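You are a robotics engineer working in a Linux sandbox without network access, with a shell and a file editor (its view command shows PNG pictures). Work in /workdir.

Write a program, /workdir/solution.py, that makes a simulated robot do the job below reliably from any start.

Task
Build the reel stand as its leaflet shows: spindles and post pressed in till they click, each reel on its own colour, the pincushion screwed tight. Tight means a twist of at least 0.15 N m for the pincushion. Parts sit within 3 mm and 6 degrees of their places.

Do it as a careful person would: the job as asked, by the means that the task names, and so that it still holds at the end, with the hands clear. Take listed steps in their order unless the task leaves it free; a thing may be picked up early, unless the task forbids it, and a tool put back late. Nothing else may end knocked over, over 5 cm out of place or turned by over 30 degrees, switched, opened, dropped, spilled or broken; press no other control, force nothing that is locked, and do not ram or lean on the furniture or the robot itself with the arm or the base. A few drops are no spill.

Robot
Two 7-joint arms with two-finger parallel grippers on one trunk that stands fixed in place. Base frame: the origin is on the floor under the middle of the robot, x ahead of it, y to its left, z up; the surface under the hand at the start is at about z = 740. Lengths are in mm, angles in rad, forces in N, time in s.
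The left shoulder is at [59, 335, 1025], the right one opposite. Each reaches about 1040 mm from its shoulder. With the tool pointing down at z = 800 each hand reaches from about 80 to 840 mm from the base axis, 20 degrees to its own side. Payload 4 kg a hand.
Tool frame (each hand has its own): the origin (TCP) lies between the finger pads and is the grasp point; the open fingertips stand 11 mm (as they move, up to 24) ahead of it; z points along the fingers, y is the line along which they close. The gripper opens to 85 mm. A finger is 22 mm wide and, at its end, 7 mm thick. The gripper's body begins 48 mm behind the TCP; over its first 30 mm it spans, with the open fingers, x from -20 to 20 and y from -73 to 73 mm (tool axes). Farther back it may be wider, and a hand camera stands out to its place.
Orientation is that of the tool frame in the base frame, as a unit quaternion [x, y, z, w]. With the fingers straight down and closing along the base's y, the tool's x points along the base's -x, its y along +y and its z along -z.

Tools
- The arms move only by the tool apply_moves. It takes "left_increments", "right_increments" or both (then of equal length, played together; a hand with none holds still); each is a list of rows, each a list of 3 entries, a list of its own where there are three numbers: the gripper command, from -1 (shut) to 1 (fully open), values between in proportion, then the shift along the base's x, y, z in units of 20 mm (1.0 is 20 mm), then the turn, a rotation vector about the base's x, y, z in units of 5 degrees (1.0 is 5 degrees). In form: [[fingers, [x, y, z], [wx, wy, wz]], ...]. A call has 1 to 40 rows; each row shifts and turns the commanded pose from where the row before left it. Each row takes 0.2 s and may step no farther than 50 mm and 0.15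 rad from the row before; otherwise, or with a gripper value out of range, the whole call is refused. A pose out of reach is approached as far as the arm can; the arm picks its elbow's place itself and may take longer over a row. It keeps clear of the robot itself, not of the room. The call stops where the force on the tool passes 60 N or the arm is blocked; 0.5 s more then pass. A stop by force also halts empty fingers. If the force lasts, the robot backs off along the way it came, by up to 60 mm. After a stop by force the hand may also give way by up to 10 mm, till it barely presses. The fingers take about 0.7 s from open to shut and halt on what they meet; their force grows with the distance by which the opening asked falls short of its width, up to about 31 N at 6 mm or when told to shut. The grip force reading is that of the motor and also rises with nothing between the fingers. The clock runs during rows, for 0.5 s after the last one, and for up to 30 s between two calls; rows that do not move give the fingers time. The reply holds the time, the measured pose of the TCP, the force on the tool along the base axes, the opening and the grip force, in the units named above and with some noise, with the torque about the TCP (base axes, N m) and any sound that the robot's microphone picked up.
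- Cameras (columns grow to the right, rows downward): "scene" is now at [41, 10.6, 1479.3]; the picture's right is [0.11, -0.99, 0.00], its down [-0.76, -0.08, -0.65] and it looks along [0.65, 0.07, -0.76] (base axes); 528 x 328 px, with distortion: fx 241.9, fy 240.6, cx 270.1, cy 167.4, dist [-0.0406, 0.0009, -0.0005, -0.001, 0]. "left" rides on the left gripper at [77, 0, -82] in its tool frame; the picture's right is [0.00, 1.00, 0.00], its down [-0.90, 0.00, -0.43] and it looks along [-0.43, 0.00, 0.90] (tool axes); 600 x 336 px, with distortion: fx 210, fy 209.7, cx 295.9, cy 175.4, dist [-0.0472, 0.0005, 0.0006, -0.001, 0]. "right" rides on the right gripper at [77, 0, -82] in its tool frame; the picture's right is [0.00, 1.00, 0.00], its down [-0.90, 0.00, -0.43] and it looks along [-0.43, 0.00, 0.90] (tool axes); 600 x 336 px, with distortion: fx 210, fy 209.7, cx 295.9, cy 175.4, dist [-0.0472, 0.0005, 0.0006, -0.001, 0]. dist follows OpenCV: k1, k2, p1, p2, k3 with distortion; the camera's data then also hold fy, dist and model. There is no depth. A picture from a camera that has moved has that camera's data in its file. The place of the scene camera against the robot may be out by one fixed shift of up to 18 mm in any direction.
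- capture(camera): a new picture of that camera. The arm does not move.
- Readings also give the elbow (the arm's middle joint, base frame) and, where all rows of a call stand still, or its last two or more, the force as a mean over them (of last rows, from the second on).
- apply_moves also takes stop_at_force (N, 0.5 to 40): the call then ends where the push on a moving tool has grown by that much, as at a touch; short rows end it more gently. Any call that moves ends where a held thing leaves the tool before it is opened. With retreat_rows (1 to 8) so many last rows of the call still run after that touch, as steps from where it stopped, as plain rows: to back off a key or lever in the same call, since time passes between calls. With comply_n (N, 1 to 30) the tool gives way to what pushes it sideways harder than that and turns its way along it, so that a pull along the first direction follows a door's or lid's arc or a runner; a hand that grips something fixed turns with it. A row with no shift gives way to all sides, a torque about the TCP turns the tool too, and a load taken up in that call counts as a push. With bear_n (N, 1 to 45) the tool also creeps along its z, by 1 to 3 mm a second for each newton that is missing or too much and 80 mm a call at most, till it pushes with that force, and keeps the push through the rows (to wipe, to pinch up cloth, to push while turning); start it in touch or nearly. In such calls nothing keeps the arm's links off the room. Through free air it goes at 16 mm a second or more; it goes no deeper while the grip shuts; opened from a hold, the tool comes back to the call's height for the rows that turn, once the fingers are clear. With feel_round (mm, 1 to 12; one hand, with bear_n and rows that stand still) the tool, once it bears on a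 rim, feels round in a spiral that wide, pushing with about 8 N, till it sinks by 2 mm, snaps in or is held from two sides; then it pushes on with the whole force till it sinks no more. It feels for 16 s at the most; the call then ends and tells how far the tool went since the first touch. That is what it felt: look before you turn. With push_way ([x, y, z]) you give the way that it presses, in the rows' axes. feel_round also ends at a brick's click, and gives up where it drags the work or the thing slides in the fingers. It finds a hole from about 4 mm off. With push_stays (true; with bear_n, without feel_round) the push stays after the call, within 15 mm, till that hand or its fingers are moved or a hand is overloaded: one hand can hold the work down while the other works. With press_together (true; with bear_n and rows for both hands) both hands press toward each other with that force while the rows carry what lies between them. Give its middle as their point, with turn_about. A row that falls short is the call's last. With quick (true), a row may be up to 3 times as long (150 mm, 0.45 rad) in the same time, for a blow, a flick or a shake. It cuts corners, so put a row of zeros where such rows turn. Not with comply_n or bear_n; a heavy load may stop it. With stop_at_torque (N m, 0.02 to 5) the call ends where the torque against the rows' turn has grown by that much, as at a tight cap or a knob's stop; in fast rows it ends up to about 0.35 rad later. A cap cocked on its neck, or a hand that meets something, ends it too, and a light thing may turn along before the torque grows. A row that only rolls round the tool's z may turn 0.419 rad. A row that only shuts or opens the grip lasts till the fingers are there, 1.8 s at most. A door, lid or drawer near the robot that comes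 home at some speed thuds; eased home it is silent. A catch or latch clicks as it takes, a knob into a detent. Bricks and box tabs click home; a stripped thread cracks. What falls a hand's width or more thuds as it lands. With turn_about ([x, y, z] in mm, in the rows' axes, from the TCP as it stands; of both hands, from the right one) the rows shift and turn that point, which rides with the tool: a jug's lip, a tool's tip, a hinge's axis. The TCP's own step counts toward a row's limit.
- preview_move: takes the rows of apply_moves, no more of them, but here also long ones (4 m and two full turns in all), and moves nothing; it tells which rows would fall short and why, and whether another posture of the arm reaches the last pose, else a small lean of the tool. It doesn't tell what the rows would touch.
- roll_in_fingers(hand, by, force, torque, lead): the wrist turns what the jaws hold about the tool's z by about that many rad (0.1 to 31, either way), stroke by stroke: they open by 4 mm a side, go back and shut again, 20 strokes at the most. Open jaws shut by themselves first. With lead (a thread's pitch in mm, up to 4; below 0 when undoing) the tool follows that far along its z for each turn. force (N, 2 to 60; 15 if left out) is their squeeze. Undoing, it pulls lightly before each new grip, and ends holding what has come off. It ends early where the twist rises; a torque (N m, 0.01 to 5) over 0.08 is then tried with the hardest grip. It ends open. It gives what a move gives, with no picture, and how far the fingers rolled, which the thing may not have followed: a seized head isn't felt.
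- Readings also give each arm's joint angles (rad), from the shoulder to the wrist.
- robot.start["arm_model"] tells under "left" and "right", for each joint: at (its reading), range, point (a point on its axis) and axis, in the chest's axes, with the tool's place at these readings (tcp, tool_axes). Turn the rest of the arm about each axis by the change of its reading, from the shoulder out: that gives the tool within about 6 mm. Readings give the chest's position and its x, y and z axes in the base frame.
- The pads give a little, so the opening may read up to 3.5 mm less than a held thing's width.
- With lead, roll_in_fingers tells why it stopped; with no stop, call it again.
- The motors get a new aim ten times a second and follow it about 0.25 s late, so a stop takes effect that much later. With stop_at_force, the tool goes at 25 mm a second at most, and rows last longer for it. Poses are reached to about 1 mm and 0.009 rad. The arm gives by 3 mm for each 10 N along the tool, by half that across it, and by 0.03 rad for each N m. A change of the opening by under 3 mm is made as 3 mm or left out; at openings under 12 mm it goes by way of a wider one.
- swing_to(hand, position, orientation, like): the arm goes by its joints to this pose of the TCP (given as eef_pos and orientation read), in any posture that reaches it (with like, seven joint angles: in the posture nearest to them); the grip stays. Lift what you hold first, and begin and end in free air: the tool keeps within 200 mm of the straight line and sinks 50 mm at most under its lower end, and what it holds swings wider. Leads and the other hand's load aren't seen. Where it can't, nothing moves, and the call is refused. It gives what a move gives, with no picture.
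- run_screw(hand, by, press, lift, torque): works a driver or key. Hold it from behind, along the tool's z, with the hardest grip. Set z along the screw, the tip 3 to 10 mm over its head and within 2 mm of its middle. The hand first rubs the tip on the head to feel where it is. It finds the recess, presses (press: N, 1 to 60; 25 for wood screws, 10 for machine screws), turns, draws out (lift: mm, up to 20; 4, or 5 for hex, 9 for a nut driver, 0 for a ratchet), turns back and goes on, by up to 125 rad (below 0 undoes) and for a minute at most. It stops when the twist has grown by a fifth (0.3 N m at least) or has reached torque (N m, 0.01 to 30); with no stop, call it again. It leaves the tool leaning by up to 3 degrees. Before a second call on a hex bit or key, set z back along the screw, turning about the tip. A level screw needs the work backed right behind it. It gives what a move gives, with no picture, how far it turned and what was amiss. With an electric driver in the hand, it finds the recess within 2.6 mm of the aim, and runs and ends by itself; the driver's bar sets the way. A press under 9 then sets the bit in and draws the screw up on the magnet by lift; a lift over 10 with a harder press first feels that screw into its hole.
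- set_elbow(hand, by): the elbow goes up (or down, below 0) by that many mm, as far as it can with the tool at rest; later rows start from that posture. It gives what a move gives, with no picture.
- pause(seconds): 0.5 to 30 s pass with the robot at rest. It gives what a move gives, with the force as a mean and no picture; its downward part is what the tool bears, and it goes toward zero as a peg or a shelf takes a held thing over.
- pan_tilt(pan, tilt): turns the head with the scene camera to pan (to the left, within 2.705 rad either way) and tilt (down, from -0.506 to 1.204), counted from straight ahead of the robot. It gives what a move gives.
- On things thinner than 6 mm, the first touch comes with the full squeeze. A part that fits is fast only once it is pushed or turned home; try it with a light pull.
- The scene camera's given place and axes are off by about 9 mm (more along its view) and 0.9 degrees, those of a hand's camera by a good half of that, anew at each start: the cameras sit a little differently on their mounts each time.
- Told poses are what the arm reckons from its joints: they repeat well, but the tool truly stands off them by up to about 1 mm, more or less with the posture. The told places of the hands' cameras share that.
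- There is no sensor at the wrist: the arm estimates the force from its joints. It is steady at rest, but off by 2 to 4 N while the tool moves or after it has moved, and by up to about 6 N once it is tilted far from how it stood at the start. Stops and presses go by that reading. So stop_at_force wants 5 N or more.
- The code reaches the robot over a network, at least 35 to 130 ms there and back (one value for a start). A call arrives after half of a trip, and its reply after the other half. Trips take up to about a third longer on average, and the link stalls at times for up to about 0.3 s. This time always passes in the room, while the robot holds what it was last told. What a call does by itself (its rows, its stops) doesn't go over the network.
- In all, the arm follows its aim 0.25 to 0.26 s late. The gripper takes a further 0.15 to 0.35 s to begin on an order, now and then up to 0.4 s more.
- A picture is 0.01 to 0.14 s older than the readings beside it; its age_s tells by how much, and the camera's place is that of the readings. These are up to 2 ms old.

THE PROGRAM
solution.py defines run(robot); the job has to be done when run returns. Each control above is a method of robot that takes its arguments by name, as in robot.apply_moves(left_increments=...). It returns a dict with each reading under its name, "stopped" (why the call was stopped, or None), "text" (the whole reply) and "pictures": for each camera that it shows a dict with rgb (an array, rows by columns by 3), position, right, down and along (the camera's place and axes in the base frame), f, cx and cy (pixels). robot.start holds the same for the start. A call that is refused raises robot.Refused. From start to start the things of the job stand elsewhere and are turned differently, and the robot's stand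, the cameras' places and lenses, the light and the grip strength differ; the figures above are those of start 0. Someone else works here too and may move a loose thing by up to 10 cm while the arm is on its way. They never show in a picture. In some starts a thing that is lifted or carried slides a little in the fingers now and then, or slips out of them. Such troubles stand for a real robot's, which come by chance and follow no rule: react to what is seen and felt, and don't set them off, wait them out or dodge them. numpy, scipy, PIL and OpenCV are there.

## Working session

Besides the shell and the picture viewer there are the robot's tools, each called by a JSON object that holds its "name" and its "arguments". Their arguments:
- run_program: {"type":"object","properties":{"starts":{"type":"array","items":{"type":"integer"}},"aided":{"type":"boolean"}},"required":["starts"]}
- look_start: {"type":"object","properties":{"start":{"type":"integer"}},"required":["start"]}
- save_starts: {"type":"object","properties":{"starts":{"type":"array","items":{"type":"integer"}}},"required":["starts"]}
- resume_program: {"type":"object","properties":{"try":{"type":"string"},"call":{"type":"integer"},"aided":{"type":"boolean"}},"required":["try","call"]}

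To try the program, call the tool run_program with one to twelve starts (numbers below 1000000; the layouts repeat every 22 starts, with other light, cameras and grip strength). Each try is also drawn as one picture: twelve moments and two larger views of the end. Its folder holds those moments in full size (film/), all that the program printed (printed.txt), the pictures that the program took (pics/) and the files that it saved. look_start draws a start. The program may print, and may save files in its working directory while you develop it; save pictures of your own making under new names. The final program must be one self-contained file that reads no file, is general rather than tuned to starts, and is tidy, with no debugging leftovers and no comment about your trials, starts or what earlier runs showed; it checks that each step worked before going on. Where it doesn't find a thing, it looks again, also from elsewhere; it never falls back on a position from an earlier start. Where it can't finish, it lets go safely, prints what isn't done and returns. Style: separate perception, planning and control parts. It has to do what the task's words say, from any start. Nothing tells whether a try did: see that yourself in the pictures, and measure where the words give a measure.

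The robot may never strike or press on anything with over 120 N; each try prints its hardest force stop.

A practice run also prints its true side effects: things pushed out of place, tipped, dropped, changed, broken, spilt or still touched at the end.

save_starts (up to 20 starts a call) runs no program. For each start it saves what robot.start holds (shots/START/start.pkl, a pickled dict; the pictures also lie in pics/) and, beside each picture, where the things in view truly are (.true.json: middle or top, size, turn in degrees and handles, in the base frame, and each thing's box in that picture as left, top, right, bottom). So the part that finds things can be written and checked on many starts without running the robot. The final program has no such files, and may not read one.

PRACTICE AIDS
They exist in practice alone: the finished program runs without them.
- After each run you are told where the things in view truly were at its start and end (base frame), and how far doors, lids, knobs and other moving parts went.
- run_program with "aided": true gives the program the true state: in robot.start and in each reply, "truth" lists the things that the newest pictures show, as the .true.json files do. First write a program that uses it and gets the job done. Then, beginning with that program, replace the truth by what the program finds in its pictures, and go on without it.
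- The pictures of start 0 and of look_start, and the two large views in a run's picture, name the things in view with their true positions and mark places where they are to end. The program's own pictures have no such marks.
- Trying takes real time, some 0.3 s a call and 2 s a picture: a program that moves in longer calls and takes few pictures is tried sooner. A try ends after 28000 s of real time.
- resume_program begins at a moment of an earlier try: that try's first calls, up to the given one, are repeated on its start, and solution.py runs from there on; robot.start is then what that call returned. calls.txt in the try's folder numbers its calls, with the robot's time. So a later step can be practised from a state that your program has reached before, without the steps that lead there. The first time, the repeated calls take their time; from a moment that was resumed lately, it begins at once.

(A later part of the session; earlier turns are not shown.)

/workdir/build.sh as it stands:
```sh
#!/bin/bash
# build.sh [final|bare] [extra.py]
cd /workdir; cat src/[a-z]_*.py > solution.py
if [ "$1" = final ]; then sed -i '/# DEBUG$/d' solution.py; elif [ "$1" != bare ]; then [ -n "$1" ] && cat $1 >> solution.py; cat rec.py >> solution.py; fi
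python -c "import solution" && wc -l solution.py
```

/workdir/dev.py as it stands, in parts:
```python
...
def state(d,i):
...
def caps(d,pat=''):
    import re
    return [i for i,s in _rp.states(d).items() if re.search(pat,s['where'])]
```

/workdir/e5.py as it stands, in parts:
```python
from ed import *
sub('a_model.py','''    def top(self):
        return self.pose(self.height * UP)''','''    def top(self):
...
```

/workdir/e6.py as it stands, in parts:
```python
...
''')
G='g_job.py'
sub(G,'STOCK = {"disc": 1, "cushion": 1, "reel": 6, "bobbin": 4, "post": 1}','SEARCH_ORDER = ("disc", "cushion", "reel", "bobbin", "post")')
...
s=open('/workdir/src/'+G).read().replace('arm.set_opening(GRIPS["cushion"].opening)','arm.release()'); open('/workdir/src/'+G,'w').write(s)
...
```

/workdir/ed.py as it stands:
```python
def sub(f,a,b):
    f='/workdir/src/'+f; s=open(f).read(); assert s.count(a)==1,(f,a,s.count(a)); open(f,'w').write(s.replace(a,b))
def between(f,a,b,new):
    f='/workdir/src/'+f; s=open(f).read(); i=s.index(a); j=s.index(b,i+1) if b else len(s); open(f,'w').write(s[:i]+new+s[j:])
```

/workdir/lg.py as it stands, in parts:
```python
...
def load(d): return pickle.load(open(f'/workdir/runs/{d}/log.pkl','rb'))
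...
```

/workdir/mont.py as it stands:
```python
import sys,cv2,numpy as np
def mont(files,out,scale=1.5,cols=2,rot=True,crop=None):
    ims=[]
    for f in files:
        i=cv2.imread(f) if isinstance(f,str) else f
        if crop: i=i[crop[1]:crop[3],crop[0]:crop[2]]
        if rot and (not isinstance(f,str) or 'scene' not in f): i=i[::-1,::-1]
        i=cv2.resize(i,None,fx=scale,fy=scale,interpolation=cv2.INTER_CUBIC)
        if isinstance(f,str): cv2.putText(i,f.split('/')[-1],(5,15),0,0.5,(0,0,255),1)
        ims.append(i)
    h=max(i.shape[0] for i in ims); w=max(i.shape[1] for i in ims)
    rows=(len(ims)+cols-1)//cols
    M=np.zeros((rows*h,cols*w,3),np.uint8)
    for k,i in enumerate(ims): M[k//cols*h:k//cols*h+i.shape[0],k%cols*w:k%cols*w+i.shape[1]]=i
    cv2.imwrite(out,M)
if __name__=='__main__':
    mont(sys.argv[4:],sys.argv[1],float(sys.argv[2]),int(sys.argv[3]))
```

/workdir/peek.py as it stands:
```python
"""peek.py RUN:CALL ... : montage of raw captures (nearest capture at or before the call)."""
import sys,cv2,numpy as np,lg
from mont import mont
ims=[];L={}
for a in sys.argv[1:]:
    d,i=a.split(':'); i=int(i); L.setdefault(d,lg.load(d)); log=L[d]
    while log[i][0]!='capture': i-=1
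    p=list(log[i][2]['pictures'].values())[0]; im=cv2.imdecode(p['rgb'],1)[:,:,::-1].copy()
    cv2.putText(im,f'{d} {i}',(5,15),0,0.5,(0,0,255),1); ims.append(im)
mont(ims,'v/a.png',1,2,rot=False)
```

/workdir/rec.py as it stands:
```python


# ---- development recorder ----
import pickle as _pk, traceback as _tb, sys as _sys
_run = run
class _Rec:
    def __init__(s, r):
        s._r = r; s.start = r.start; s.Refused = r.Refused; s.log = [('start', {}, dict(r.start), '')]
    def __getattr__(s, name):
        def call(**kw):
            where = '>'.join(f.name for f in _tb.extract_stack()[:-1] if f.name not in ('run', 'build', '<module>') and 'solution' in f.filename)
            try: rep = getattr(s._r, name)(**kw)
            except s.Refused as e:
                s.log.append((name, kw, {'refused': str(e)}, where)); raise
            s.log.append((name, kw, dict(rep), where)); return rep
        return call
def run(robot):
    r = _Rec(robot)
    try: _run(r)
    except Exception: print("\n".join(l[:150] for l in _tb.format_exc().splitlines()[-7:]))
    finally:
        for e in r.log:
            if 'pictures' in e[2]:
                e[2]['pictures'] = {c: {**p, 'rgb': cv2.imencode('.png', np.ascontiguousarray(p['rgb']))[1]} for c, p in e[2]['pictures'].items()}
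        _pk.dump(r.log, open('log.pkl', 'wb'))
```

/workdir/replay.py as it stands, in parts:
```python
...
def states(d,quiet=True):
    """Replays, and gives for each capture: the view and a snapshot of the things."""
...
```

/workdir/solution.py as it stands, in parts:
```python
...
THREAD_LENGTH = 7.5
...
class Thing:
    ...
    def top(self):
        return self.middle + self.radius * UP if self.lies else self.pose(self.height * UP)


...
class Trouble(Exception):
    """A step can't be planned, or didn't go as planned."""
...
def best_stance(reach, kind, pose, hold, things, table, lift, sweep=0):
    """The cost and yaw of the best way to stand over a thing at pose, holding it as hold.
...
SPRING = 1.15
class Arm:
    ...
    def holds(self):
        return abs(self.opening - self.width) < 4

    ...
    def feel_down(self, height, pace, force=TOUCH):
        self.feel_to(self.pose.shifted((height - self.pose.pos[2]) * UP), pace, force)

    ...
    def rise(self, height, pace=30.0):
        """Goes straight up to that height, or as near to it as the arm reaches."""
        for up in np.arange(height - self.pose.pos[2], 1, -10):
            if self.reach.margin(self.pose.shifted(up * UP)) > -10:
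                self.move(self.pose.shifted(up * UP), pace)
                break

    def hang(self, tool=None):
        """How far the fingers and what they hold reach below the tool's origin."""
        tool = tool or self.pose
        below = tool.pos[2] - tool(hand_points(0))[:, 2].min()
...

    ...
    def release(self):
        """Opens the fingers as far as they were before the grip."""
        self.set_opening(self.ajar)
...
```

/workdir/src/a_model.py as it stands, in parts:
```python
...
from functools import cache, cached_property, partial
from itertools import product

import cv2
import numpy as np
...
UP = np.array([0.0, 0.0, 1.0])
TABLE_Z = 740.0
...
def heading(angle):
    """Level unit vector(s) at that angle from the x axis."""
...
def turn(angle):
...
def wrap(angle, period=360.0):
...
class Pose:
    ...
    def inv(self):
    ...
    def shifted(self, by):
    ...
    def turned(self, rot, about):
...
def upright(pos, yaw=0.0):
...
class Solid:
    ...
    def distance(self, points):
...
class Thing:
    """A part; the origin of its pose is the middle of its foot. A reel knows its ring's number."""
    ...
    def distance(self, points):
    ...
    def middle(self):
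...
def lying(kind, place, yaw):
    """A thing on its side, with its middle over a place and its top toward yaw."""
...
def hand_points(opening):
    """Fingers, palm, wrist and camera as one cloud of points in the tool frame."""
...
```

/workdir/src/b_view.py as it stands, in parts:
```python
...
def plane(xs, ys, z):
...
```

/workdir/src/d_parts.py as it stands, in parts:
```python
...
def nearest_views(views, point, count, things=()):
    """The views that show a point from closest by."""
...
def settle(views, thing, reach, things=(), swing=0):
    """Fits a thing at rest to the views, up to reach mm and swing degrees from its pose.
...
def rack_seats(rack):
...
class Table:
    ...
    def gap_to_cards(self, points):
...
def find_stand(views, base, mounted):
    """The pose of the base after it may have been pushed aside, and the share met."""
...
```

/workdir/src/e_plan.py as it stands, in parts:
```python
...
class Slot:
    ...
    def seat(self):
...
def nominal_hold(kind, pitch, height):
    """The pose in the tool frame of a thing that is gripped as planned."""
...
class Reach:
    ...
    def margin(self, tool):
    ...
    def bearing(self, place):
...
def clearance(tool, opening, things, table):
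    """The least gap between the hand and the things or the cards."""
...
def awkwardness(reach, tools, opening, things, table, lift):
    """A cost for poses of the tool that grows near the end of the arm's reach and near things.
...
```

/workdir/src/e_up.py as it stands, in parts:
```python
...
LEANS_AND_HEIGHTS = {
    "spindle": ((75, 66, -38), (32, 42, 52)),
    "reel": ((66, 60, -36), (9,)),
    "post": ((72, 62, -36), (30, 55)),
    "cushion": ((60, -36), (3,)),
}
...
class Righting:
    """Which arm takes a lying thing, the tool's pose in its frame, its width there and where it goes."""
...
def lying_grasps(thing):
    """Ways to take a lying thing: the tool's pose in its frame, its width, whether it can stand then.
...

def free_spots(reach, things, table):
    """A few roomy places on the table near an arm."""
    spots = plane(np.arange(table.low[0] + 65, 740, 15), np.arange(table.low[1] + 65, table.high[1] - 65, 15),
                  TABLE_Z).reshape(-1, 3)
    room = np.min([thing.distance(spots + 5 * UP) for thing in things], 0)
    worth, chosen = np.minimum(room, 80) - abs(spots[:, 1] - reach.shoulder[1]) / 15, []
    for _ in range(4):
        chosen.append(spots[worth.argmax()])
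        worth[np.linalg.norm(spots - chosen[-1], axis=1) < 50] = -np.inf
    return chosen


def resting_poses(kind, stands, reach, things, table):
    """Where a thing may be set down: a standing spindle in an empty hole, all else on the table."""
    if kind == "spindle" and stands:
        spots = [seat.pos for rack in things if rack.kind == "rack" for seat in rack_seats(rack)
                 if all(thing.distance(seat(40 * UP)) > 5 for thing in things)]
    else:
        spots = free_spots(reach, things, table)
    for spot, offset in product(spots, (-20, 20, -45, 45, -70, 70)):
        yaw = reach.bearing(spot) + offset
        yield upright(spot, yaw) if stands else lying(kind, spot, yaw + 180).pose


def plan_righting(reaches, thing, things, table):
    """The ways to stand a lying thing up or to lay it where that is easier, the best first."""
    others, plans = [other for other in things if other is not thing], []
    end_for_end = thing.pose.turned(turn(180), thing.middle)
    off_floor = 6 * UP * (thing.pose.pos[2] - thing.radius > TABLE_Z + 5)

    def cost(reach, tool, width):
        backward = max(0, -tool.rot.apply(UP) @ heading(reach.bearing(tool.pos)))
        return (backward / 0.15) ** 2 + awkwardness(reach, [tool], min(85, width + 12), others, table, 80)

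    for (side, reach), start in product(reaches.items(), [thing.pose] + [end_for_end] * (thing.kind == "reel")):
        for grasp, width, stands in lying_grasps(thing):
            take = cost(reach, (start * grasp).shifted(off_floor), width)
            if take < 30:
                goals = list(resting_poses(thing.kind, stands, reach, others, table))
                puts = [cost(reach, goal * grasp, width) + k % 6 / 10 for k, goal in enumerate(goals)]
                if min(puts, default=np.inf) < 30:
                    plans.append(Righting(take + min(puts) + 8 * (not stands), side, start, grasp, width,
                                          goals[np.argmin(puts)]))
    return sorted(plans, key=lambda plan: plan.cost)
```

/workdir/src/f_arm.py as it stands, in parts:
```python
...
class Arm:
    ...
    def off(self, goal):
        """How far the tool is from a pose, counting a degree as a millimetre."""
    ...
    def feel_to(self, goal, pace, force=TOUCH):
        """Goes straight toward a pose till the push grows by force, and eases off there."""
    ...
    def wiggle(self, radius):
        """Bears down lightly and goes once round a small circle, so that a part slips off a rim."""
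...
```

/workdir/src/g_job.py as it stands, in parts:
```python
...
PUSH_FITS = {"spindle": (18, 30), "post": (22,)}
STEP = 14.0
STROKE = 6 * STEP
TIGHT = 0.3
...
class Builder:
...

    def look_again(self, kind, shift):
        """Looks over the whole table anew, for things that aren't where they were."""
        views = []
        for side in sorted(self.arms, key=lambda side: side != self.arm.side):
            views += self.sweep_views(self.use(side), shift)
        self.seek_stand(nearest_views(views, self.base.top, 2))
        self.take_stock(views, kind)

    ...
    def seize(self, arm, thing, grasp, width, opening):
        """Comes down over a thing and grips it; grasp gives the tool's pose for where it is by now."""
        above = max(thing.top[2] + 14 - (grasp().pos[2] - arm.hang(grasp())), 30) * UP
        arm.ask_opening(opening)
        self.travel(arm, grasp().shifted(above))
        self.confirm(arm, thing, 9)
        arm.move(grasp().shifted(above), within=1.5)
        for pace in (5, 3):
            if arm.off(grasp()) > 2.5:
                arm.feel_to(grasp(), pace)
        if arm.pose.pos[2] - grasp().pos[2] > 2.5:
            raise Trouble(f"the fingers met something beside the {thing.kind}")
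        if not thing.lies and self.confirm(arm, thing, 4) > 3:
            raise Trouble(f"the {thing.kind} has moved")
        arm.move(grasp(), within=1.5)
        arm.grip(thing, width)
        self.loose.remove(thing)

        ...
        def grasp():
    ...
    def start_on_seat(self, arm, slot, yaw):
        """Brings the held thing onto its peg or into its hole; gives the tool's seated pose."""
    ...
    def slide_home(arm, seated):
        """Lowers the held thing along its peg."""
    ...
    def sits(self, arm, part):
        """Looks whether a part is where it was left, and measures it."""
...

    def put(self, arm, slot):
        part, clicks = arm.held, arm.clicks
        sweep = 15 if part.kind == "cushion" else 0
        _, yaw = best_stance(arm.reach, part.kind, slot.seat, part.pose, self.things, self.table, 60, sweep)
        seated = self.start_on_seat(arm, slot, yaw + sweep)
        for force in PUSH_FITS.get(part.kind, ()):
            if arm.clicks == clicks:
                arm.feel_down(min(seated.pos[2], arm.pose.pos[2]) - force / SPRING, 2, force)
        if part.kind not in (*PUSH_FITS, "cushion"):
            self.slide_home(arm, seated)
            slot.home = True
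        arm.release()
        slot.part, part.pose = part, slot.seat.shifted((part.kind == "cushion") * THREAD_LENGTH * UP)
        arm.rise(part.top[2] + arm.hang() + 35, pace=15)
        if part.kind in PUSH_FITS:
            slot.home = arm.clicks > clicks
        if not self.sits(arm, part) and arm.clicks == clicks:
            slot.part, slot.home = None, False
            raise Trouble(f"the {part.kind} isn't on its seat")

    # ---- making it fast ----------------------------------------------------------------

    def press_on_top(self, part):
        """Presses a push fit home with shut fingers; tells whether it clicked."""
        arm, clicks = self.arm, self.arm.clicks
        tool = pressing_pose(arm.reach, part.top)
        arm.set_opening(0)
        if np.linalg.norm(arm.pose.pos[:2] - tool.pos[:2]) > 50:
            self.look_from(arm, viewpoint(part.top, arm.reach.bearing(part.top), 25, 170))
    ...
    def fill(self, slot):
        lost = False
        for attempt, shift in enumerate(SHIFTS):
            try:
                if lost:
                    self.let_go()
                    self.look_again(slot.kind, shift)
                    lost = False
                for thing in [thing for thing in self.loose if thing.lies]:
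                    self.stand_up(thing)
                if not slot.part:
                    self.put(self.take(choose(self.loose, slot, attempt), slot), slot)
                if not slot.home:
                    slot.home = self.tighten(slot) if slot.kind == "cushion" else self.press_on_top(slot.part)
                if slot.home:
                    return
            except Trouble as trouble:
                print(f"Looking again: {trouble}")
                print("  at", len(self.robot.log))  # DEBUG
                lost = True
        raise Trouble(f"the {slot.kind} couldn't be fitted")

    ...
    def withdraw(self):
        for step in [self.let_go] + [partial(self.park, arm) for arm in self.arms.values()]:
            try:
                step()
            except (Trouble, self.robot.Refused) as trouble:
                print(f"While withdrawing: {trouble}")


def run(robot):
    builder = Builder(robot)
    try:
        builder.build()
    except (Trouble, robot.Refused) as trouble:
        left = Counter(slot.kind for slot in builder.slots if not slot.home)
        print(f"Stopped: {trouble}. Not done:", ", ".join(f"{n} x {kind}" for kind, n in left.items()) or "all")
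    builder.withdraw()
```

```bash
cd /workdir && while pgrep -f replay.py >/dev/null; do sleep 5; done; cat > t36.py <<'E'
from dev import *
import lg
d='033_start8'; L=lg.load(d)
class R: start=L[0][2]
reaches={k:Arm(R,k).reach for k in('left','right')}
C=caps(d,'inspect'); S=[state(d,i) for i in C[:3]]; s=S[0]; t=[t for t in s.loose if t.lies][0]; print(t.middle); t.pose,m=settle([q.v for q in S],t,12,s.things,10); print(t.middle,t.pose.rot.apply(UP),s.table,m)
others=[o for o in s.things if o is not t]
LEANS_AND_HEIGHTS['post']=((80,72,62,-36),(30,55))
for g,w,st in lying_grasps(t):
    tool=t.pose*g; op=min(85,w+12); pts=tool(hand_points(op))
    print(round(180-tool.tilt),w,st,'reach',[(round(r.margin(tool)),round(r.margin(tool.shifted(80*UP)))) for r in reaches.values()],'cards',s.table.gap_to_cards(pts).min().round(),'things',min((o.distance(pts).min().round(),o.kind) for o in others))
d='033_start7'; s=state(d,407); t=min([t for t in s.loose if t.kind=='bobbin'],key=lambda t:-t.pose.pos[2]); print(t.pose.pos,s.v.tool.pos)
t.pose,m=settle([s.v],t,9,s.things); print(t.pose.pos,m,[ (o.pose.pos,o.pose.yaw) for o in s.things if o.kind=='disc'])
others=[o for o in s.things if o is not t]
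for op in(31,27):
  for pitch in(15,30,45):
    hold=nominal_hold('bobbin',pitch,2)
    print(op,pitch,[round(clearance(upright(t.pose.pos,y)*hold.inv(),op,others,s.table)) for y in range(-110,111,10)])
E
python t36.py
```

```text
[ 805.  -196.6  754. ]
[ 804.8 -196.   754. ] [ 0.5 -0.9  0. ] Table(low=array([ 518., -436.]), high=array([863., 437.]), back=np.float64(857.0)) 0.863389672392723
10 28 True reach [(-226, -233), (-50, -59)] cards 1.0 things (np.float64(13.0), 'cushion')
10 28 True reach [(-249, -256), (-60, -69)] cards -12.0 things (np.float64(8.0), 'cushion')
18 28 True reach [(-267, -273), (-68, -76)] cards -7.0 things (np.float64(8.0), 'cushion')
18 28 True reach [(-290, -297), (-79, -87)] cards -20.0 things (np.float64(8.0), 'cushion')
28 28 True reach [(-316, -320), (-92, -97)] cards -27.0 things (np.float64(3.0), 'cushion')
28 28 True reach [(-339, -344), (-104, -110)] cards -40.0 things (np.float64(8.0), 'cushion')
54 28 True reach [(-422, -420), (-154, -151)] cards -101.0 things (np.float64(-3.0), 'cushion')
54 28 True reach [(-446, -443), (-169, -166)] cards -114.0 things (np.float64(7.0), 'cushion')
0 28 False reach [(-173, -181), (-29, -39)] cards 12.0 things (np.float64(19.0), 'cushion')
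0 28 False reach [(-196, -204), (-38, -47)] cards -1.0 things (np.float64(9.0), 'cushion')
20 28 False reach [(-69, -76), (1, -8)] cards 33.0 things (np.float64(25.0), 'bobbin')
20 28 False reach [(-91, -98), (-4, -12)] cards 20.0 things (np.float64(12.0), 'cushion')
35 28 False reach [(1, -3), (11, 7)] cards 41.0 things (np.float64(10.0), 'reel')
35 28 False reach [(-21, -25), (9, 5)] cards 28.0 things (np.float64(14.0), 'cushion')
[681.2   5.6 864. ] [673.4   7.2 922.2]
[680.5   5.6 864. ] 0.850629312691458 [(array([704.9, -11.7, 856. ]), np.float64(88.91539764386255))]
31 15 [-7, -8, -8, -5, -2, 1, -1, -1, -1, 0, 1, -1, -5, -8, -8, -7, -6, -6, -7, -7, -7, -6, -2]
31 30 [-6, -5, -3, -3, -1, 1, 0, -1, -1, 0, 1, -1, -3, -3, -5, -5, -7, -7, -7, -7, -7, -6, -3]
31 45 [-6, -2, -2, 1, 0, 1, 0, -1, -1, 0, 1, -1, -1, -2, -2, -6, -6, -6, -6, -6, -6, -5, -5]
27 15 [-6, -7, -7, -5, -3, -1, -2, -2, -1, -1, -1, -1, -4, -7, -7, -6, -6, -5, -6, -8, -8, -5, -3]
27 30 [-6, -6, -3, -3, -2, -1, -1, -1, -2, -2, -1, 0, -3, -3, -5, -6, -6, -6, -6, -7, -7, -5, -3]
27 45 [-5, -2, -2, 0, 2, 0, -1, -1, -1, -2, -1, 1, -1, -2, -2, -4, -6, -6, -6, -6, -6, -5, -5]
```

```bash
cd /workdir && cat > t36.py <<'E'
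from dev import *
import lg
d='033_start8'; L=lg.load(d)
class R: start=L[0][2]
reaches={k:Arm(R,k).reach for k in('left','right')}
C=caps(d,'inspect'); S=[state(d,i) for i in C[:3]]; s=S[0]; t=[t for t in s.loose if t.lies][0]; t.pose,m=settle([q.v for q in S],t,12,s.things,10)
others=[o for o in s.things if o is not t]
print(len(plan_righting(reaches,t,s.things,s.table)))
g,w,st=list(lying_grasps(t))[-2]
for k,r in reaches.items():
  print(k,awkwardness(r,[t.pose*g],40,others,s.table,80),(t.pose*g).rot.apply(UP))
  for goal in list(resting_poses('post',False,r,others,s.table))[::3]:
    tool=goal*g; print(Thing('post',goal).middle.round(),round(r.margin(tool)),round(clearance(tool,40,others,s.table)),(-tool.rot.apply(UP)@heading(r.bearing(tool.pos))).round(2),round(min(o.distance(goal(np.outer(np.linspace(0,129,9),UP))).min() for o in others)))
E
python t36.py
```

```text
0
left inf [ 0.3 -0.5 -0.8]
[583. 244. 754.] -17 60 0.54 81
[583. 244. 754.] 21 19 0.43 55
[643. 244. 754.] -75 11 0.54 61
[643. 244. 754.] -37 18 0.42 54
[703. 244. 754.] -135 -50 0.54 62
[703. 244. 754.] -95 -35 0.42 52
[613. 199. 754.] -55 13 0.54 71
[613. 199. 754.] -17 45 0.42 103
right 1.2931126514147289 [ 0.3 -0.5 -0.8]
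[583. 139. 754.] -191 27 0.54 78
[583. 139. 754.] -151 83 0.42 44
[628. 169. 754.] -244 18 0.54 89
[628. 169. 754.] -204 65 0.42 34
[688. 184. 754.] -300 -44 0.54 82
[688. 184. 754.] -258 57 0.42 26
[583. 199. 754.] -233 60 0.54 109
[583. 199. 754.] -192 53 0.42 73
```

```bash
cd /workdir && cat > t37.py <<'E'
from dev import *
import lg
rng=np.random.default_rng(1)
for kind in sys.argv[1:]:
  res=[]; t0=time.time()
  for d in('021_start0','021_start6','021_start8','021_start9','024_start12'):
    L=lg.load(d)
    class R: start=L[0][2]
    reaches={k:Arm(R,k).reach for k in('left','right')}
    S=_rp_states=__import__('replay').states(d); i=[i for i in S if S[i]['held'] and S[i]['held'][0]==kind]; i=i[len(i)//2]; s=state(d,i); n=0
    sign=1 if kind in('spindle','reel') else -1
    while n<7:
        t=lying(kind,np.array([rng.uniform(545,825),s.base.pose.pos[1]+sign*rng.uniform(60,300),TABLE_Z]),rng.uniform(0,360))
        P=t.pose(np.outer(np.linspace(0,t.height,6),UP))
        if min(o.distance(P).min() for o in s.things)<t.radius or P[:,0].max()>s.table.back-t.radius: continue
        n+=1; steps=0
        while t.lies and steps<2:
            plans=plan_righting(reaches,t,s.things+[t],s.table)
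            if not plans: break
            t.pose=plans[0].goal; steps+=1
        res.append(str(steps) if not t.lies else 'x' if not steps else 'y')
  print(kind,''.join(res),f'{(time.time()-t0)/len(res):.1f}s')
E
python t37.py post cushion & python t37.py spindle reel; wait
python - <<'E'
from ed import *
between('e_up.py','def free_spots(','def plan_righting(','''def free_spots(reach, things, table):
    """A few roomy places on the table near an arm."""
    spots = plane(np.arange(table.low[0] + 50, 740, 15), np.arange(table.low[1] + 50, table.high[1] - 50, 15),
                  TABLE_Z).reshape(-1, 3)
    room = np.min([thing.distance(spots + 5 * UP) for thing in things], 0)
    worth, chosen = np.minimum(room, 70) - abs(spots[:, 1] - reach.shoulder[1]) / 10, []
    for _ in range(5):
        chosen.append(spots[worth.argmax()])
        worth[np.linalg.norm(spots - chosen[-1], axis=1) < 60] = -np.inf
    return chosen


def resting_poses(kind, stands, reach, things, table):
    """Where a thing may be set down, each with a cost: a standing spindle in the rack, all else on the table."""
    if kind == "spindle" and stands:
        spots = [seat.pos for rack in things if rack.kind == "rack" for seat in rack_seats(rack)
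                 if all(thing.distance(seat(40 * UP)) > 5 for thing in things)]
    else:
        spots = free_spots(reach, things, table)
    for spot, offset in product(spots, (-20, 20, -50, 50, -85, 85)):
        yaw = reach.bearing(spot) + offset
        rest = Thing(kind, upright(spot, yaw)) if stands else lying(kind, spot, yaw + 180)
        axis = rest.pose(np.outer(np.linspace(0, rest.height, 7), UP))
        if stands or min(thing.distance(axis).min() for thing in things) > rest.radius + 5:
            yield rest.pose, (offset / 60) ** 2


''')
between('e_up.py','''            if take < 30:''','''    return sorted(plans''','''            if take < 30:
                put, goal = min(((cost(reach, goal * grasp, width) + askance, goal)
                                 for goal, askance in rests[side, stands]), key=itemgetter(0), default=(np.inf, None))
                if put < 30:
                    plans.append(Righting(take + put + 8 * (not stands), side, start, grasp, width, goal))
''')
sub('e_up.py','''
    def cost(reach, tool, width):''','''    rests = {(side, stands): list(resting_poses(thing.kind, stands, reach, others, table))
             for side, reach in reaches.items() for stands in (True, False)}

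    def cost(reach, tool, width):''')
sub('a_model.py','from itertools import product\n','from itertools import product\nfrom operator import itemgetter\n')
E
python t37.py post cushion & python t37.py spindle reel; wait; python t36.py 2>&1 | head -1
```

```text
spindle 11111221122111121121212212221221y12 2.1s
spindle 11111221122111121121212212221221212 2.3s
2Traceback (most recent call last):
  File "/workdir/t37.py", line 10, in <module>
    S=_rp_states=__import__('replay').states(d); i=[i for i in S if S[i]['held'] and S[i]['held'][0]==kind]; i=i[len(i)//2]; s=state(d,i); n=0
                                                                                                               ~^^^^^^^^^^^
IndexError: list index out of range
Traceback (most recent call last):
  File "/workdir/t37.py", line 10, in <module>
    S=_rp_states=__import__('replay').states(d); i=[i for i in S if S[i]['held'] and S[i]['held'][0]==kind]; i=i[len(i)//2]; s=state(d,i); n=0
                                                                                                               ~^^^^^^^^^^^
IndexError: list index out of range
Traceback (most recent call last):
  File "/workdir/t37.py", line 10, in <module>
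    S=_rp_states=__import__('replay').states(d); i=[i for i in S if S[i]['held'] and S[i]['held'][0]==kind]; i=i[len(i)//2]; s=state(d,i); n=0
                                                                                                               ~^^^^^^^^^^^
IndexError: list index out of range
Traceback (most recent call last):
  File "/workdir/t37.py", line 10, in <module>
    S=_rp_states=__import__('replay').states(d); i=[i for i in S if S[i]['held'] and S[i]['held'][0]==kind]; i=i[len(i)//2]; s=state(d,i); n=0
                                                                                                               ~^^^^^^^^^^^
IndexError: list index out of range
```

```bash
cd /workdir && sed -i "s/'021_start9','024_start12'/'021_start1','021_start7'/; s/i=i\[len(i)\/\/2\]; s=state(d,i); n=0/n=0 if i else 7; s=i and state(d,i[len(i)\/\/2])/" t37.py && (python t37.py post cushion & python t37.py reel; wait)
```

```text
post 1212111111x112111x21111221xx 1.4s
cushion 1211121211x1111212121 1.0s
reel 111111212211111111112111111x 2.5s
```

```bash
cd /workdir && python - <<'E'
from ed import *
sub('g_job.py','''        for pace in (5, 3):
            if arm.off(grasp()) > 2.5:
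                arm.feel_to(grasp(), pace)
''','''        for pace, radius in ((5, 0), (3, 0), (3, 2), (3, 3)):
            if arm.off(grasp()) > 2.5:
                if radius:
                    arm.wiggle(radius)
                arm.feel_to(grasp(), pace)
''')
E
cat > t38.py <<'E'
from dev import *
rng=np.random.default_rng(2)
for d in sys.argv[1:]:
  C=caps(d,'look_again')
  for k in list(range(0,len(C)-5,6))[:9:2]:
    S=[state(d,i) for i in C[k:k+6]]; s=S[0]; views=[q.v for q in S]; out=[]; t0=time.time()
    for n in range(4):
        sh=heading(rng.uniform(0,360))*rng.uniform(20,100); an=rng.uniform(-20,20)*(n%2)
        fake=[replace(t,pose=t.pose.turned(turn(an),s.base.pose.pos).shifted(sh)) for t in [s.base]+s.mounted]
        p,m=find_stand(nearest_views(views,fake[0].top,2),fake[0],fake[1:])
        out.append(f"{np.linalg.norm(sh):.0f}mm/{an:.0f}>{np.linalg.norm(p.pos-s.base.pose.pos):.1f}/{wrap(p.yaw-s.base.pose.yaw):.1f}({m:.2f})")
    print(d,C[k],len(s.mounted),' '.join(out),f'{(time.time()-t0)/4:.0f}s',flush=True)
E
(timeout 560 python t38.py 033_start7 & timeout 560 python t38.py 032_start3 032_start5; wait)
```

```text
032_start3 40 0 44mm/0>1.1/-0.1(0.81) 68mm/9>1.1/-0.1(0.81) 24mm/-0>1.1/-0.1(0.81) 65mm/-14>1.1/-0.1(0.81) 1s
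033_start7 152 6 44mm/0>0.6/-0.2(0.81) 68mm/9>0.6/-0.2(0.81) 24mm/-0>0.6/-0.2(0.81) 65mm/-14>0.6/-0.2(0.81) 1s
032_start3 294 6 74mm/-0>0.9/-0.2(0.86) 97mm/7>0.9/-0.2(0.86) 35mm/-0>0.9/-0.2(0.86) 91mm/11>0.8/-0.1(0.82) 1s
032_start3 439 8 94mm/-0>1.6/-0.0(0.84) 29mm/-16>1.0/-0.0(0.83) 91mm/0>1.6/-0.0(0.84) 72mm/-4>1.0/-0.0(0.83) 2s
032_start5 40 0 67mm/0>0.7/-0.1(0.76) 91mm/5>0.8/-0.1(0.76) 60mm/0>0.7/-0.1(0.76) 62mm/-11>0.7/-0.1(0.76) 1s
033_start7 340 13 74mm/-0>3.2/0.1(0.78) 97mm/7>3.2/0.1(0.78) 35mm/-0>3.2/0.1(0.78) 91mm/11>3.2/0.0(0.78) 3s
032_start5 286 6 23mm/0>0.6/-0.1(0.80) 92mm/13>0.6/-0.1(0.80) 98mm/0>0.6/-0.1(0.80) 53mm/-12>0.6/-0.1(0.80) 1s
032_start5 366 8 34mm/0>2.0/-0.1(0.87) 22mm/13>2.0/-0.1(0.87) 56mm/-0>2.0/-0.1(0.87) 60mm/17>0.9/-0.0(0.78) 2s
033_start7 412 14 94mm/-0>1.3/-0.1(0.73) 29mm/-16>1.5/0.0(0.75) 91mm/0>1.3/-0.1(0.73) 72mm/-4>1.5/0.0(0.75) 3s
033_start7 501 16 67mm/0>1.4/-0.1(0.79) 91mm/5>0.8/-0.1(0.77) 60mm/0>1.4/-0.1(0.79) 62mm/-11>0.9/-0.1(0.76) 4s
033_start7 568 17 23mm/0>2.5/0.3(0.74) 92mm/13>2.5/0.4(0.75) 98mm/0>2.5/0.3(0.74) 53mm/-12>2.5/0.3(0.74) 4s
```

```bash
cd /workdir && sed -i "s/^def DROPS.*/def DROPS(rng): return [('bobbin',2),('cushion',1)]/" x6.py && ./build.sh x6.py
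```

```text
2008 solution.py
```

{"name": "run_program", "arguments": {"starts": [9,11,13]}}

```text
start 9: the program ran to its end; ended at 800 s after 503 calls; force stops 0; side effects: none; picture: runs/034_start9/film.png
truly, at the start (base frame, mm): reel stand base middle [694.0, 39.0, 758.0], turned 175.0 degrees; red cotton reel middle [610.0, 202.0, 763.0], turned -173.0 degrees; orange cotton reel middle [570.0, 411.0, 763.0], turned -29.0 degrees; yellow cotton reel middle [608.0, 268.0, 763.0], turned -124.0 degrees; green cotton reel middle [732.0, 434.0, 763.0], turned -151.0 degrees; blue cotton reel middle [660.0, 408.0, 763.0], turned -169.0 degrees; purple cotton reel middle [740.0, 241.0, 763.0], turned -19.0 degrees; bobbin disc middle [597.0, -234.0, 752.0], turned -165.0 degrees; bobbin middle [517.0, -18.0, 746.0], turned 59.0 degrees; bobbin middle [702.0, -286.0, 746.0], turned 104.0 degrees; bobbin middle [648.0, -134.0, 746.0], turned -100.0 degrees; bobbin middle [718.0, -351.0, 746.0], turned 80.0 degrees; spindle middle [604.0, 340.0, 783.0], turned -91.0 degrees; spindle middle [644.0, 339.0, 783.0], turned -91.0 degrees; spindle middle [684.0, 338.0, 783.0], turned -91.0 degrees; spindle middle [724.0, 337.0, 783.0], turned -91.0 degrees
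truly, at the end (base frame, mm): reel stand base middle [695.0, 38.0, 758.0], turned 175.0 degrees; red cotton reel middle [740.0, 102.0, 785.0], turned 173.0 degrees; orange cotton reel middle [773.0, 31.0, 785.0], turned -61.0 degrees; yellow cotton reel middle [728.0, -33.0, 785.0], turned -146.0 degrees; green cotton reel middle [650.0, -26.0, 785.0], turned 169.0 degrees; blue cotton reel middle [616.0, 46.0, 785.0], turned 157.0 degrees; purple cotton reel middle [662.0, 110.0, 785.0], turned -31.0 degrees; bobbin disc middle [695.0, 39.0, 869.0], turned 175.0 degrees; bobbin middle [732.0, 36.0, 871.0], turned 74.0 degrees; bobbin middle [692.0, 1.0, 871.0], turned 162.0 degrees; bobbin middle [614.0, -6.0, 773.0], turned -64.0 degrees; bobbin middle [697.0, 76.0, 871.0], turned 146.0 degrees; spindle middle [772.0, 32.0, 786.0], turned -115.0 degrees; spindle middle [739.0, 102.0, 786.0], turned -111.0 degrees; spindle middle [728.0, -32.0, 786.0], turned -121.0 degrees; spindle middle [662.0, 109.0, 786.0], turned -126.0 degrees
56 spindle 0.83 [-1.5  0.1 -4.1]
58 gauged -0.6
Looking again: STAGED DROP bobbin
  at 326
Looking again: the bobbin isn't where it was
  at 365
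395 bobbin 0.83 [-2.5 -1.  -2.4]
Looking again: no bobbin stands in sight
  at 402
Looking again: no bobbin stands in sight
  at 418
Looking again: no bobbin stands in sight
  at 436
Looking again: no bobbin stands in sight
  at 451
Looking again: no bobbin stands in sight
  at 469
Looking again: no bobbin stands in sight
  at 485
Looking again: no bobbin stands in sight
  at 503
Stopped: the bobbin couldn't be fitted. Not done: 1 x bobbin, 1 x cushion

start 11: the program ran to its end; ended at 782 s after 502 calls; force stops 0; side effects: none; picture: runs/034_start11/film.png
truly, at the start (base frame, mm): reel stand base middle [717.0, 83.0, 758.0], turned 180.0 degrees; red cotton reel middle [723.0, 371.0, 763.0], turned -155.0 degrees; orange cotton reel middle [533.0, 356.0, 763.0], turned 16.0 degrees; yellow cotton reel middle [601.0, 249.0, 763.0], turned -82.0 degrees; green cotton reel middle [568.0, 148.0, 763.0], turned 157.0 degrees; blue cotton reel middle [794.0, 513.0, 763.0], turned -129.0 degrees; purple cotton reel middle [702.0, 276.0, 763.0], turned -164.0 degrees; bobbin disc middle [634.0, -214.0, 752.0], turned 92.0 degrees; bobbin middle [588.0, -56.0, 746.0], turned 169.0 degrees; bobbin middle [822.0, -161.0, 746.0], turned 10.0 degrees; bobbin middle [632.0, -54.0, 746.0], turned 119.0 degrees; bobbin middle [778.0, -172.0, 746.0], turned -48.0 degrees; spindle middle [595.0, 450.0, 783.0], turned -90.0 degrees; spindle middle [635.0, 450.0, 783.0], turned -90.0 degrees; spindle middle [675.0, 450.0, 783.0], turned -90.0 degrees; spindle middle [715.0, 450.0, 783.0], turned -90.0 degrees
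truly, at the end (base frame, mm): reel stand base middle [719.0, 82.0, 758.0], turned 180.0 degrees; red cotton reel middle [759.0, 149.0, 785.0], turned -174.0 degrees; orange cotton reel middle [797.0, 81.0, 785.0], turned -5.0 degrees; yellow cotton reel middle [758.0, 14.0, 785.0], turned -98.0 degrees; green cotton reel middle [679.0, 15.0, 785.0], turned 150.0 degrees; blue cotton reel middle [641.0, 83.0, 785.0], turned 179.0 degrees; purple cotton reel middle [680.0, 149.0, 785.0], turned -175.0 degrees; bobbin disc middle [719.0, 82.0, 869.0], turned 90.0 degrees; bobbin middle [756.0, 83.0, 871.0], turned -175.0 degrees; bobbin middle [681.0, 82.0, 871.0], turned 32.0 degrees; bobbin middle [719.0, 45.0, 871.0], turned 142.0 degrees; bobbin middle [719.0, 121.0, 871.0], turned 11.0 degrees; spindle middle [797.0, 82.0, 786.0], turned -121.0 degrees; spindle middle [758.0, 149.0, 786.0], turned -116.0 degrees; spindle middle [757.0, 14.0, 786.0], turned -126.0 degrees; spindle middle [680.0, 150.0, 786.0], turned -118.0 degrees
Looking again: STAGED DROP bobbin
  at 320
Looking again: STAGED DROP cushion
  at 402
Looking again: no cushion stands in sight
  at 419
Looking again: no cushion stands in sight
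  at 436
Looking again: no cushion stands in sight
  at 451
Looking again: no cushion stands in sight
  at 467
Looking again: no cushion stands in sight
  at 485
Looking again: no cushion stands in sight
  at 501
Stopped: the cushion couldn't be fitted. Not done: 1 x cushion

start 13: the program ran to its end; ended at 788 s after 520 calls; force stops 0; side effects: rs cushion on the floor; picture: runs/034_start13/film.png
truly, at the start (base frame, mm): reel stand base middle [701.0, 84.0, 758.0], turned -89.0 degrees; red cotton reel middle [587.0, 291.0, 763.0], turned -6.0 degrees; orange cotton reel middle [582.0, -88.0, 763.0], turned -25.0 degrees; yellow cotton reel middle [734.0, 307.0, 763.0], turned -62.0 degrees; green cotton reel middle [709.0, 231.0, 763.0], turned -176.0 degrees; blue cotton reel middle [666.0, 291.0, 763.0], turned -110.0 degrees; purple cotton reel middle [803.0, 242.0, 763.0], turned -113.0 degrees; bobbin disc middle [606.0, -228.0, 752.0], turned -69.0 degrees; bobbin middle [678.0, -106.0, 746.0], turned -44.0 degrees; bobbin middle [576.0, -325.0, 746.0], turned -164.0 degrees; bobbin middle [692.0, -54.0, 746.0], turned 94.0 degrees; bobbin middle [766.0, -186.0, 746.0], turned -154.0 degrees; spindle middle [557.0, 444.0, 783.0], turned -97.0 degrees; spindle middle [597.0, 439.0, 783.0], turned -97.0 degrees; spindle middle [636.0, 435.0, 783.0], turned -97.0 degrees; spindle middle [676.0, 430.0, 783.0], turned -97.0 degrees
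truly, at the end (base frame, mm): reel stand base middle [701.0, 83.0, 758.0], turned -89.0 degrees; red cotton reel middle [633.0, 121.0, 785.0], turned -21.0 degrees; orange cotton reel middle [700.0, 161.0, 785.0], turned -10.0 degrees; yellow cotton reel middle [768.0, 124.0, 785.0], turned -77.0 degrees; green cotton reel middle [770.0, 45.0, 785.0], turned 172.0 degrees; blue cotton reel middle [703.0, 5.0, 785.0], turned -132.0 degrees; purple cotton reel middle [635.0, 43.0, 785.0], turned -132.0 degrees; bobbin disc middle [701.0, 83.0, 869.0], turned -90.0 degrees; bobbin middle [701.0, 122.0, 871.0], turned -52.0 degrees; bobbin middle [739.0, 83.0, 871.0], turned -146.0 degrees; bobbin middle [701.0, 46.0, 871.0], turned 116.0 degrees; bobbin middle [663.0, 83.0, 871.0], turned -131.0 degrees; spindle middle [768.0, 123.0, 786.0], turned -125.0 degrees; spindle middle [702.0, 5.0, 786.0], turned -134.0 degrees; spindle middle [700.0, 161.0, 786.0], turned -120.0 degrees; spindle middle [634.0, 43.0, 786.0], turned -133.0 degrees
Looking again: STAGED DROP bobbin
  at 328
Looking again: STAGED DROP cushion
  at 421
Looking again: no cushion stands in sight
  at 439
Looking again: no cushion stands in sight
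  at 456
Looking again: no cushion stands in sight
  at 472
Looking again: no cushion stands in sight
  at 487
Looking again: no cushion stands in sight
  at 504
Looking again: no cushion stands in sight
  at 519
Stopped: the cushion couldn't be fitted. Not done: 1 x cushion
```

```bash
cd /workdir && python peek.py 034_start9:407 034_start9:410 034_start11:407 034_start11:410; python lg.py 034_start11 395 403 | cut -c1-120;  python lg.py 034_start13 414 422 | cut -c1-120; grep -h -i "cushion" runs/034_start11/*.json runs/034_start11/*.txt 2>/dev/null | head -5; ls runs/034_start11
```

```text
395 capture right take>seize>confirm>look
396 t630 r 1  p749.3,-262.1,772.0 y6 F-2.5,-0.5,0.6 w54.1   take>seize>move>_dropping
397 t632 r 1  p749.7,-261.2,771.7 y6 F-1.5,0.1,3.5 w43.7   take>seize>grip>set_opening>_dropping
398 t634 r 3  p749.1,-262.2,797.1 y6 F0.3,-0.2,1.8 w43.7   take>rise>move>_dropping
399 t635 r 5  p749.5,-262.1,946.0 y6 F-0.6,-0.7,-1.6 w43.7   put>start_on_seat>aim>travel>rise>move>_dropping
400 t637 r 7  p720.5,2.5,948.0 y6 F-0.5,0.9,0.4 w49.9  thud put>start_on_seat>aim>travel>move>_dropping
401 t639 r 1  p720.5,1.9,949.2 y6 F-0.7,-0.3,0.8 w0.0   put>start_on_seat>aim>travel>move>_dropping
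402 t640 r 1  p720.4,2.0,948.2 y6 F-0.8,-0.6,0.3 w53.6   let_go>release>set_opening>_dropping
414 capture right take>seize>confirm>look
415 t646 r 1  p773.7,-246.0,772.2 y7 F-1.5,-0.1,0.6 w54.3   take>seize>move>_dropping
416 t648 r 1  p774.0,-246.3,772.3 y7 F-1.3,-0.1,2.0 w44.5   take>seize>grip>set_opening>_dropping
417 t649 r 3  p774.1,-246.4,797.8 y7 F-0.6,-1.9,-0.7 w44.5   take>rise>move>_dropping
418 t651 r 5  p774.1,-246.3,945.6 y7 F-0.1,-1.4,-0.8 w44.5   put>start_on_seat>aim>travel>rise>move>_dropping
419 t653 r 9  p696.0,76.4,949.2 y7 F-0.2,-2.2,-2.1 w49.7  thud put>start_on_seat>aim>travel>move>_dropping
420 t654 r 1  p694.7,76.9,948.5 y7 F-0.6,-1.9,-2.3 w0.0  thud put>start_on_seat>aim>travel>move>_dropping
421 t656 r 1  p694.7,76.9,948.5 y7 F-0.5,-1.8,-2.2 w54.1   let_go>release>set_opening>_dropping
Looking again: STAGED DROP cushion
Looking again: no cushion stands in sight
Looking again: no cushion stands in sight
Looking again: no cushion stands in sight
Looking again: no cushion stands in sight
calls.txt
film
film.png
log.pkl
pics
printed.txt
solution.py
```

View /workdir/v/a.png

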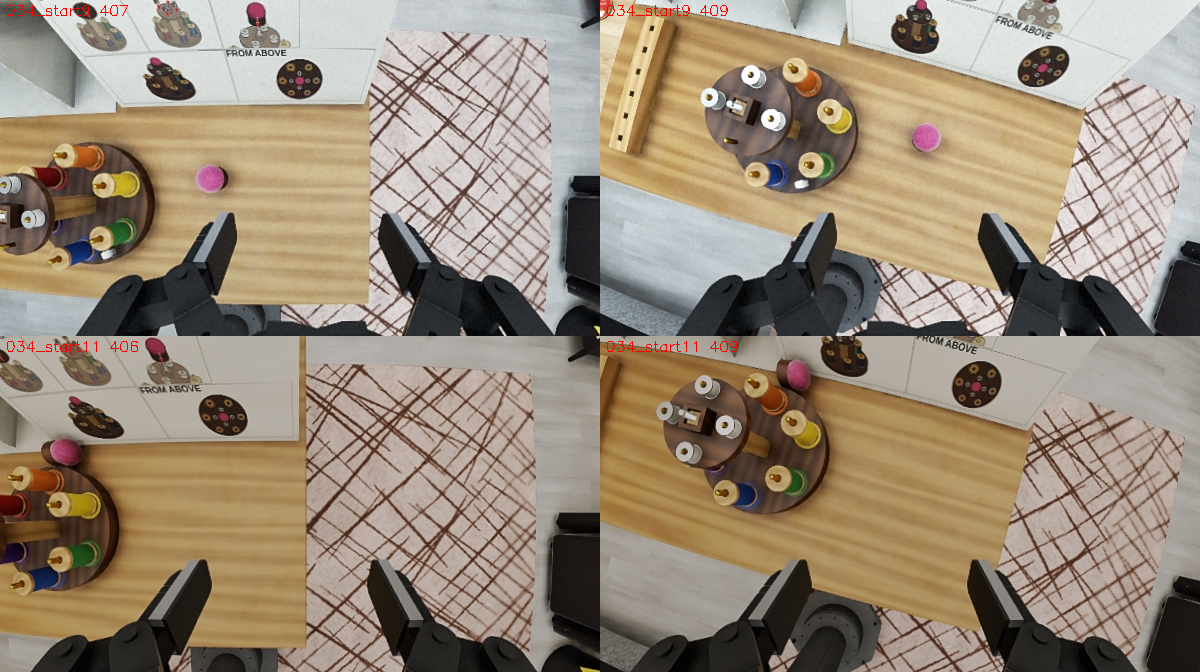

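```bash
cd /workdir && python - <<'E'
from ed import *
between('g_job.py','    def put(','    # ---- making it fast','''    def insert(self, arm, slot):
        """Brings the held thing onto its seat and as far home as the fingers can."""
        part, clicks = arm.held, arm.clicks
        sweep = 15 if part.kind == "cushion" else 0
        _, yaw = best_stance(arm.reach, part.kind, slot.seat, part.pose, self.things, self.table, 60, sweep)
        seated = self.start_on_seat(arm, slot, yaw + sweep)
        for force in PUSH_FITS.get(part.kind, ()):
            if arm.clicks == clicks:
                arm.feel_down(min(seated.pos[2], arm.pose.pos[2]) - force / SPRING, 2, force)
        if part.kind in LOOSE_FITS:
            self.slide_home(arm, seated)

    def put(self, arm, slot):
        """Mounts the held thing and looks whether it sits, also if it has slipped out right over its seat."""
        part, clicks = arm.held, arm.clicks
        try:
            self.insert(arm, slot)
        except Trouble:
            if arm.holds() or np.linalg.norm(((arm.pose * part.pose).pos - slot.seat.pos)[:2]) > 5:
                raise
        arm.release()
        part.pose = slot.seat.shifted((part.kind == "cushion") * THREAD_LENGTH * UP)
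        arm.rise(part.top[2] + arm.hang() + 35, pace=15)
        clicked = part.kind in PUSH_FITS and arm.clicks > clicks
        slot.part, slot.home = part, clicked or part.kind in LOOSE_FITS
        if not self.sits(arm, part) and not clicked:
            slot.part, slot.home = None, False
            raise Trouble(f"the {part.kind} isn't on its seat")

''')
sub('g_job.py','STEP = 14.0\n','LOOSE_FITS = ("reel", "disc", "bobbin")\nSTEP = 14.0\n')
sub('g_job.py','''            except Trouble as trouble:
                print(f"Looking again''','''            except (Trouble, self.robot.Refused) as trouble:
                print(f"Looking again''')
sub('g_job.py','''or "all")
    builder.withdraw()''','''or "all")
    finally:
        builder.withdraw()''')
E
./build.sh final; awk 'length>118{print FILENAME": "FNR": "length}' solution.py; python -m pyflakes solution.py 2>&1 | head; sed -n '/^SEARCH_ORDER/,/^    def travel/p;/^    def confirm/,/^    def gauge/p' solution.py
```

```text
1962 solution.py
python3.13: No module named pyflakes
SEARCH_ORDER = ("disc", "cushion", "reel", "bobbin", "post")
ENGAGED = {"spindle": BASE_TOP - HOLE_FLOOR, "reel": HOLE_FLOOR + SPINDLE_LENGTH - BASE_TOP,
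           "post": TENON_TOP - BASE_TOP, "disc": POST_NECK - POST_SHOULDER,
           "bobbin": DISC_HEIGHT - DISC_PLATE, "cushion": THREAD_LENGTH}
PUSH_FITS = {"spindle": (18, 30), "post": (22,)}
LOOSE_FITS = ("reel", "disc", "bobbin")
STEP = 14.0
STROKE = 6 * STEP
TIGHT = 0.3
NUDGES = [(0, 0), (0, 0), (-3, 0), (3, 0)]
SHIFTS = (0, 0, -60, 60, 0, -30, 30)
PECKS = [(0, 0), (-3, 0), (3, 0), (0, -3), (0, 3), (-6, 0), (6, 0)]


class Builder:
    def __init__(self, robot):
        self.robot = robot
        self.arms = {side: Arm(robot, side) for side in ("left", "right")}
        self.arm = self.arms["left"]
        self.base = self.rack = self.table = self.hues = self.origin = None
        self.loose, self.slots, self.twists = [], [], []
        self.failed_rightings = 0

    @property
    def mounted(self):
        return [slot.part for slot in self.slots if slot.part]

    @property
    def things(self):
        return [thing for thing in [self.base, self.rack] + self.loose + self.mounted if thing]

    @property
    def reaches(self):
        return {side: arm.reach for side, arm in self.arms.items()}

    def missing(self, kind):
        return [slot for slot in self.slots if slot.kind == kind and not slot.part]

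    # ---- getting about -----------------------------------------------------------------

    def travel(self, arm, goal):
    def confirm(self, arm, thing, reach):
        """Measures a thing from close by, and tells how far it stands from where it was thought."""
        view, before = arm.look(), thing.top
        if thing.kind == "spindle" and not thing.lies:
            pose, met = settle_spindle(view, thing, reach)
        else:
            pose, met = settle([view], thing, reach, self.things)
        if met < (0.3 if thing.kind == "post" else SURE):
            raise Trouble(f"the {thing.kind} isn't where it was")
        thing.pose = pose
        return np.linalg.norm(thing.top - before)

    def seize(self, arm, thing, grasp, width, opening):
        """Comes down over a thing and grips it; grasp gives the tool's pose for where it is by now."""
        above = max(thing.top[2] + 14 - (grasp().pos[2] - arm.hang(grasp())), 30) * UP
        arm.ask_opening(opening)
        self.travel(arm, grasp().shifted(above))
        self.confirm(arm, thing, 9)
        arm.move(grasp().shifted(above), within=1.5)
        for pace, radius in ((5, 0), (3, 0), (3, 2), (3, 3)):
            if arm.off(grasp()) > 2.5:
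                if radius:
                    arm.wiggle(radius)
                arm.feel_to(grasp(), pace)
        if arm.pose.pos[2] - grasp().pos[2] > 2.5:
            raise Trouble(f"the fingers met something beside the {thing.kind}")
        if not thing.lies and self.confirm(arm, thing, 4) > 3:
            raise Trouble(f"the {thing.kind} has moved")
        arm.move(grasp(), within=1.5)
        arm.grip(thing, width)
        self.loose.remove(thing)

    def take(self, thing, slot):
        grip = GRIPS[thing.kind]
        plan = plan_transfer(self.reaches, thing, slot.seat, self.things, self.table,
                             STROKE / 2 if thing.kind == "cushion" else 0)
        if plan is None:
            raise Trouble(f"no arm reaches the {thing.kind}")
        arm = self.use(plan.side)
        pads = plan.hold.inv()(PAD_MIDDLE)[2]

        def grasp():
            yaw = plan.yaw + (wrap(thing.pose.yaw - plan.yaw, 90) if thing.kind in SYMMETRY else 0)
            return upright(thing.pose(pads * UP) - pads * UP, yaw) * plan.hold.inv()

        self.seize(arm, thing, grasp, grip.width, grip.opening)
        arm.held.pose = centred_hold(arm.pose, thing.pose, pads)
        self.origin = upright(thing.pose.pos, (arm.pose * arm.held.pose).yaw)
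        arm.rise(arm.pose.pos[2] + 26, pace=9)
        return arm

    def set_down(self, arm, place):
        """Lowers the held thing to a place, feeling for the hole in the rack, and lets go."""
        tool = place * arm.held.pose.inv()
        self.travel(arm, tool.shifted(36 * UP))
        for peck in PECKS if arm.held.kind == "spindle" else PECKS[:1]:
            arm.rise(tool.pos[2] + 30, pace=10)
            arm.move(tool.shifted(turn(tool.yaw).apply([*peck, 30])), pace=10, within=1)
            arm.feel_down(tool.pos[2] - 2, 2)
            if arm.pose.pos[2] - tool.pos[2] < 14:
                break
        arm.release()
        arm.rise(arm.pose.pos[2] + 60, pace=10)

    def inspect(self, thing):
        """Measures a fallen thing from close by; tells whether it is really there."""
        arm = self.use("left" if thing.middle[1] > 0 else "right")
        bearing = arm.reach.bearing(thing.middle)
        views = [self.look_from(arm, viewpoint(thing.middle, bearing + yaw, 25, 150)) for yaw in (-30, 0, 30)]
        thing.pose, met = settle(views, thing, 12, self.things, 10)
        if thing.kind == "spindle":
            thing.pose = dome_first(views, thing, self.base.pose.pos - self.rack.pose.pos)
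        return met > SURE

    def stand_up(self, thing):
        """Stands a fallen thing up again, if need be after laying it in a better place."""
        if not self.inspect(thing):
            self.loose.remove(thing)
            return
        for _ in range(2):
            plans = plan_righting(self.reaches, thing, self.things, self.table) if thing.lies else []
            if not plans:
                return
            plan = plans[self.failed_rightings % len(plans)]
            arm, hold, thing.pose = self.use(plan.side), plan.grasp.inv(), plan.start
            self.failed_rightings += 1
            self.seize(arm, thing, lambda: thing.pose * plan.grasp, plan.width, plan.opening)
            arm.held.pose = hold.shifted((arm.held.middle - replace(thing, pose=hold).middle) * [1, 0, 1])
            self.origin, thing.pose = arm.pose * arm.held.pose, plan.goal
            arm.rise(arm.pose.pos[2] + 26, pace=9)
            self.set_down(arm, plan.goal)
            self.loose.append(thing)
            self.failed_rightings = 0

    # ---- putting it on the stand -------------------------------------------------------

    def gauge(self, arm):
```

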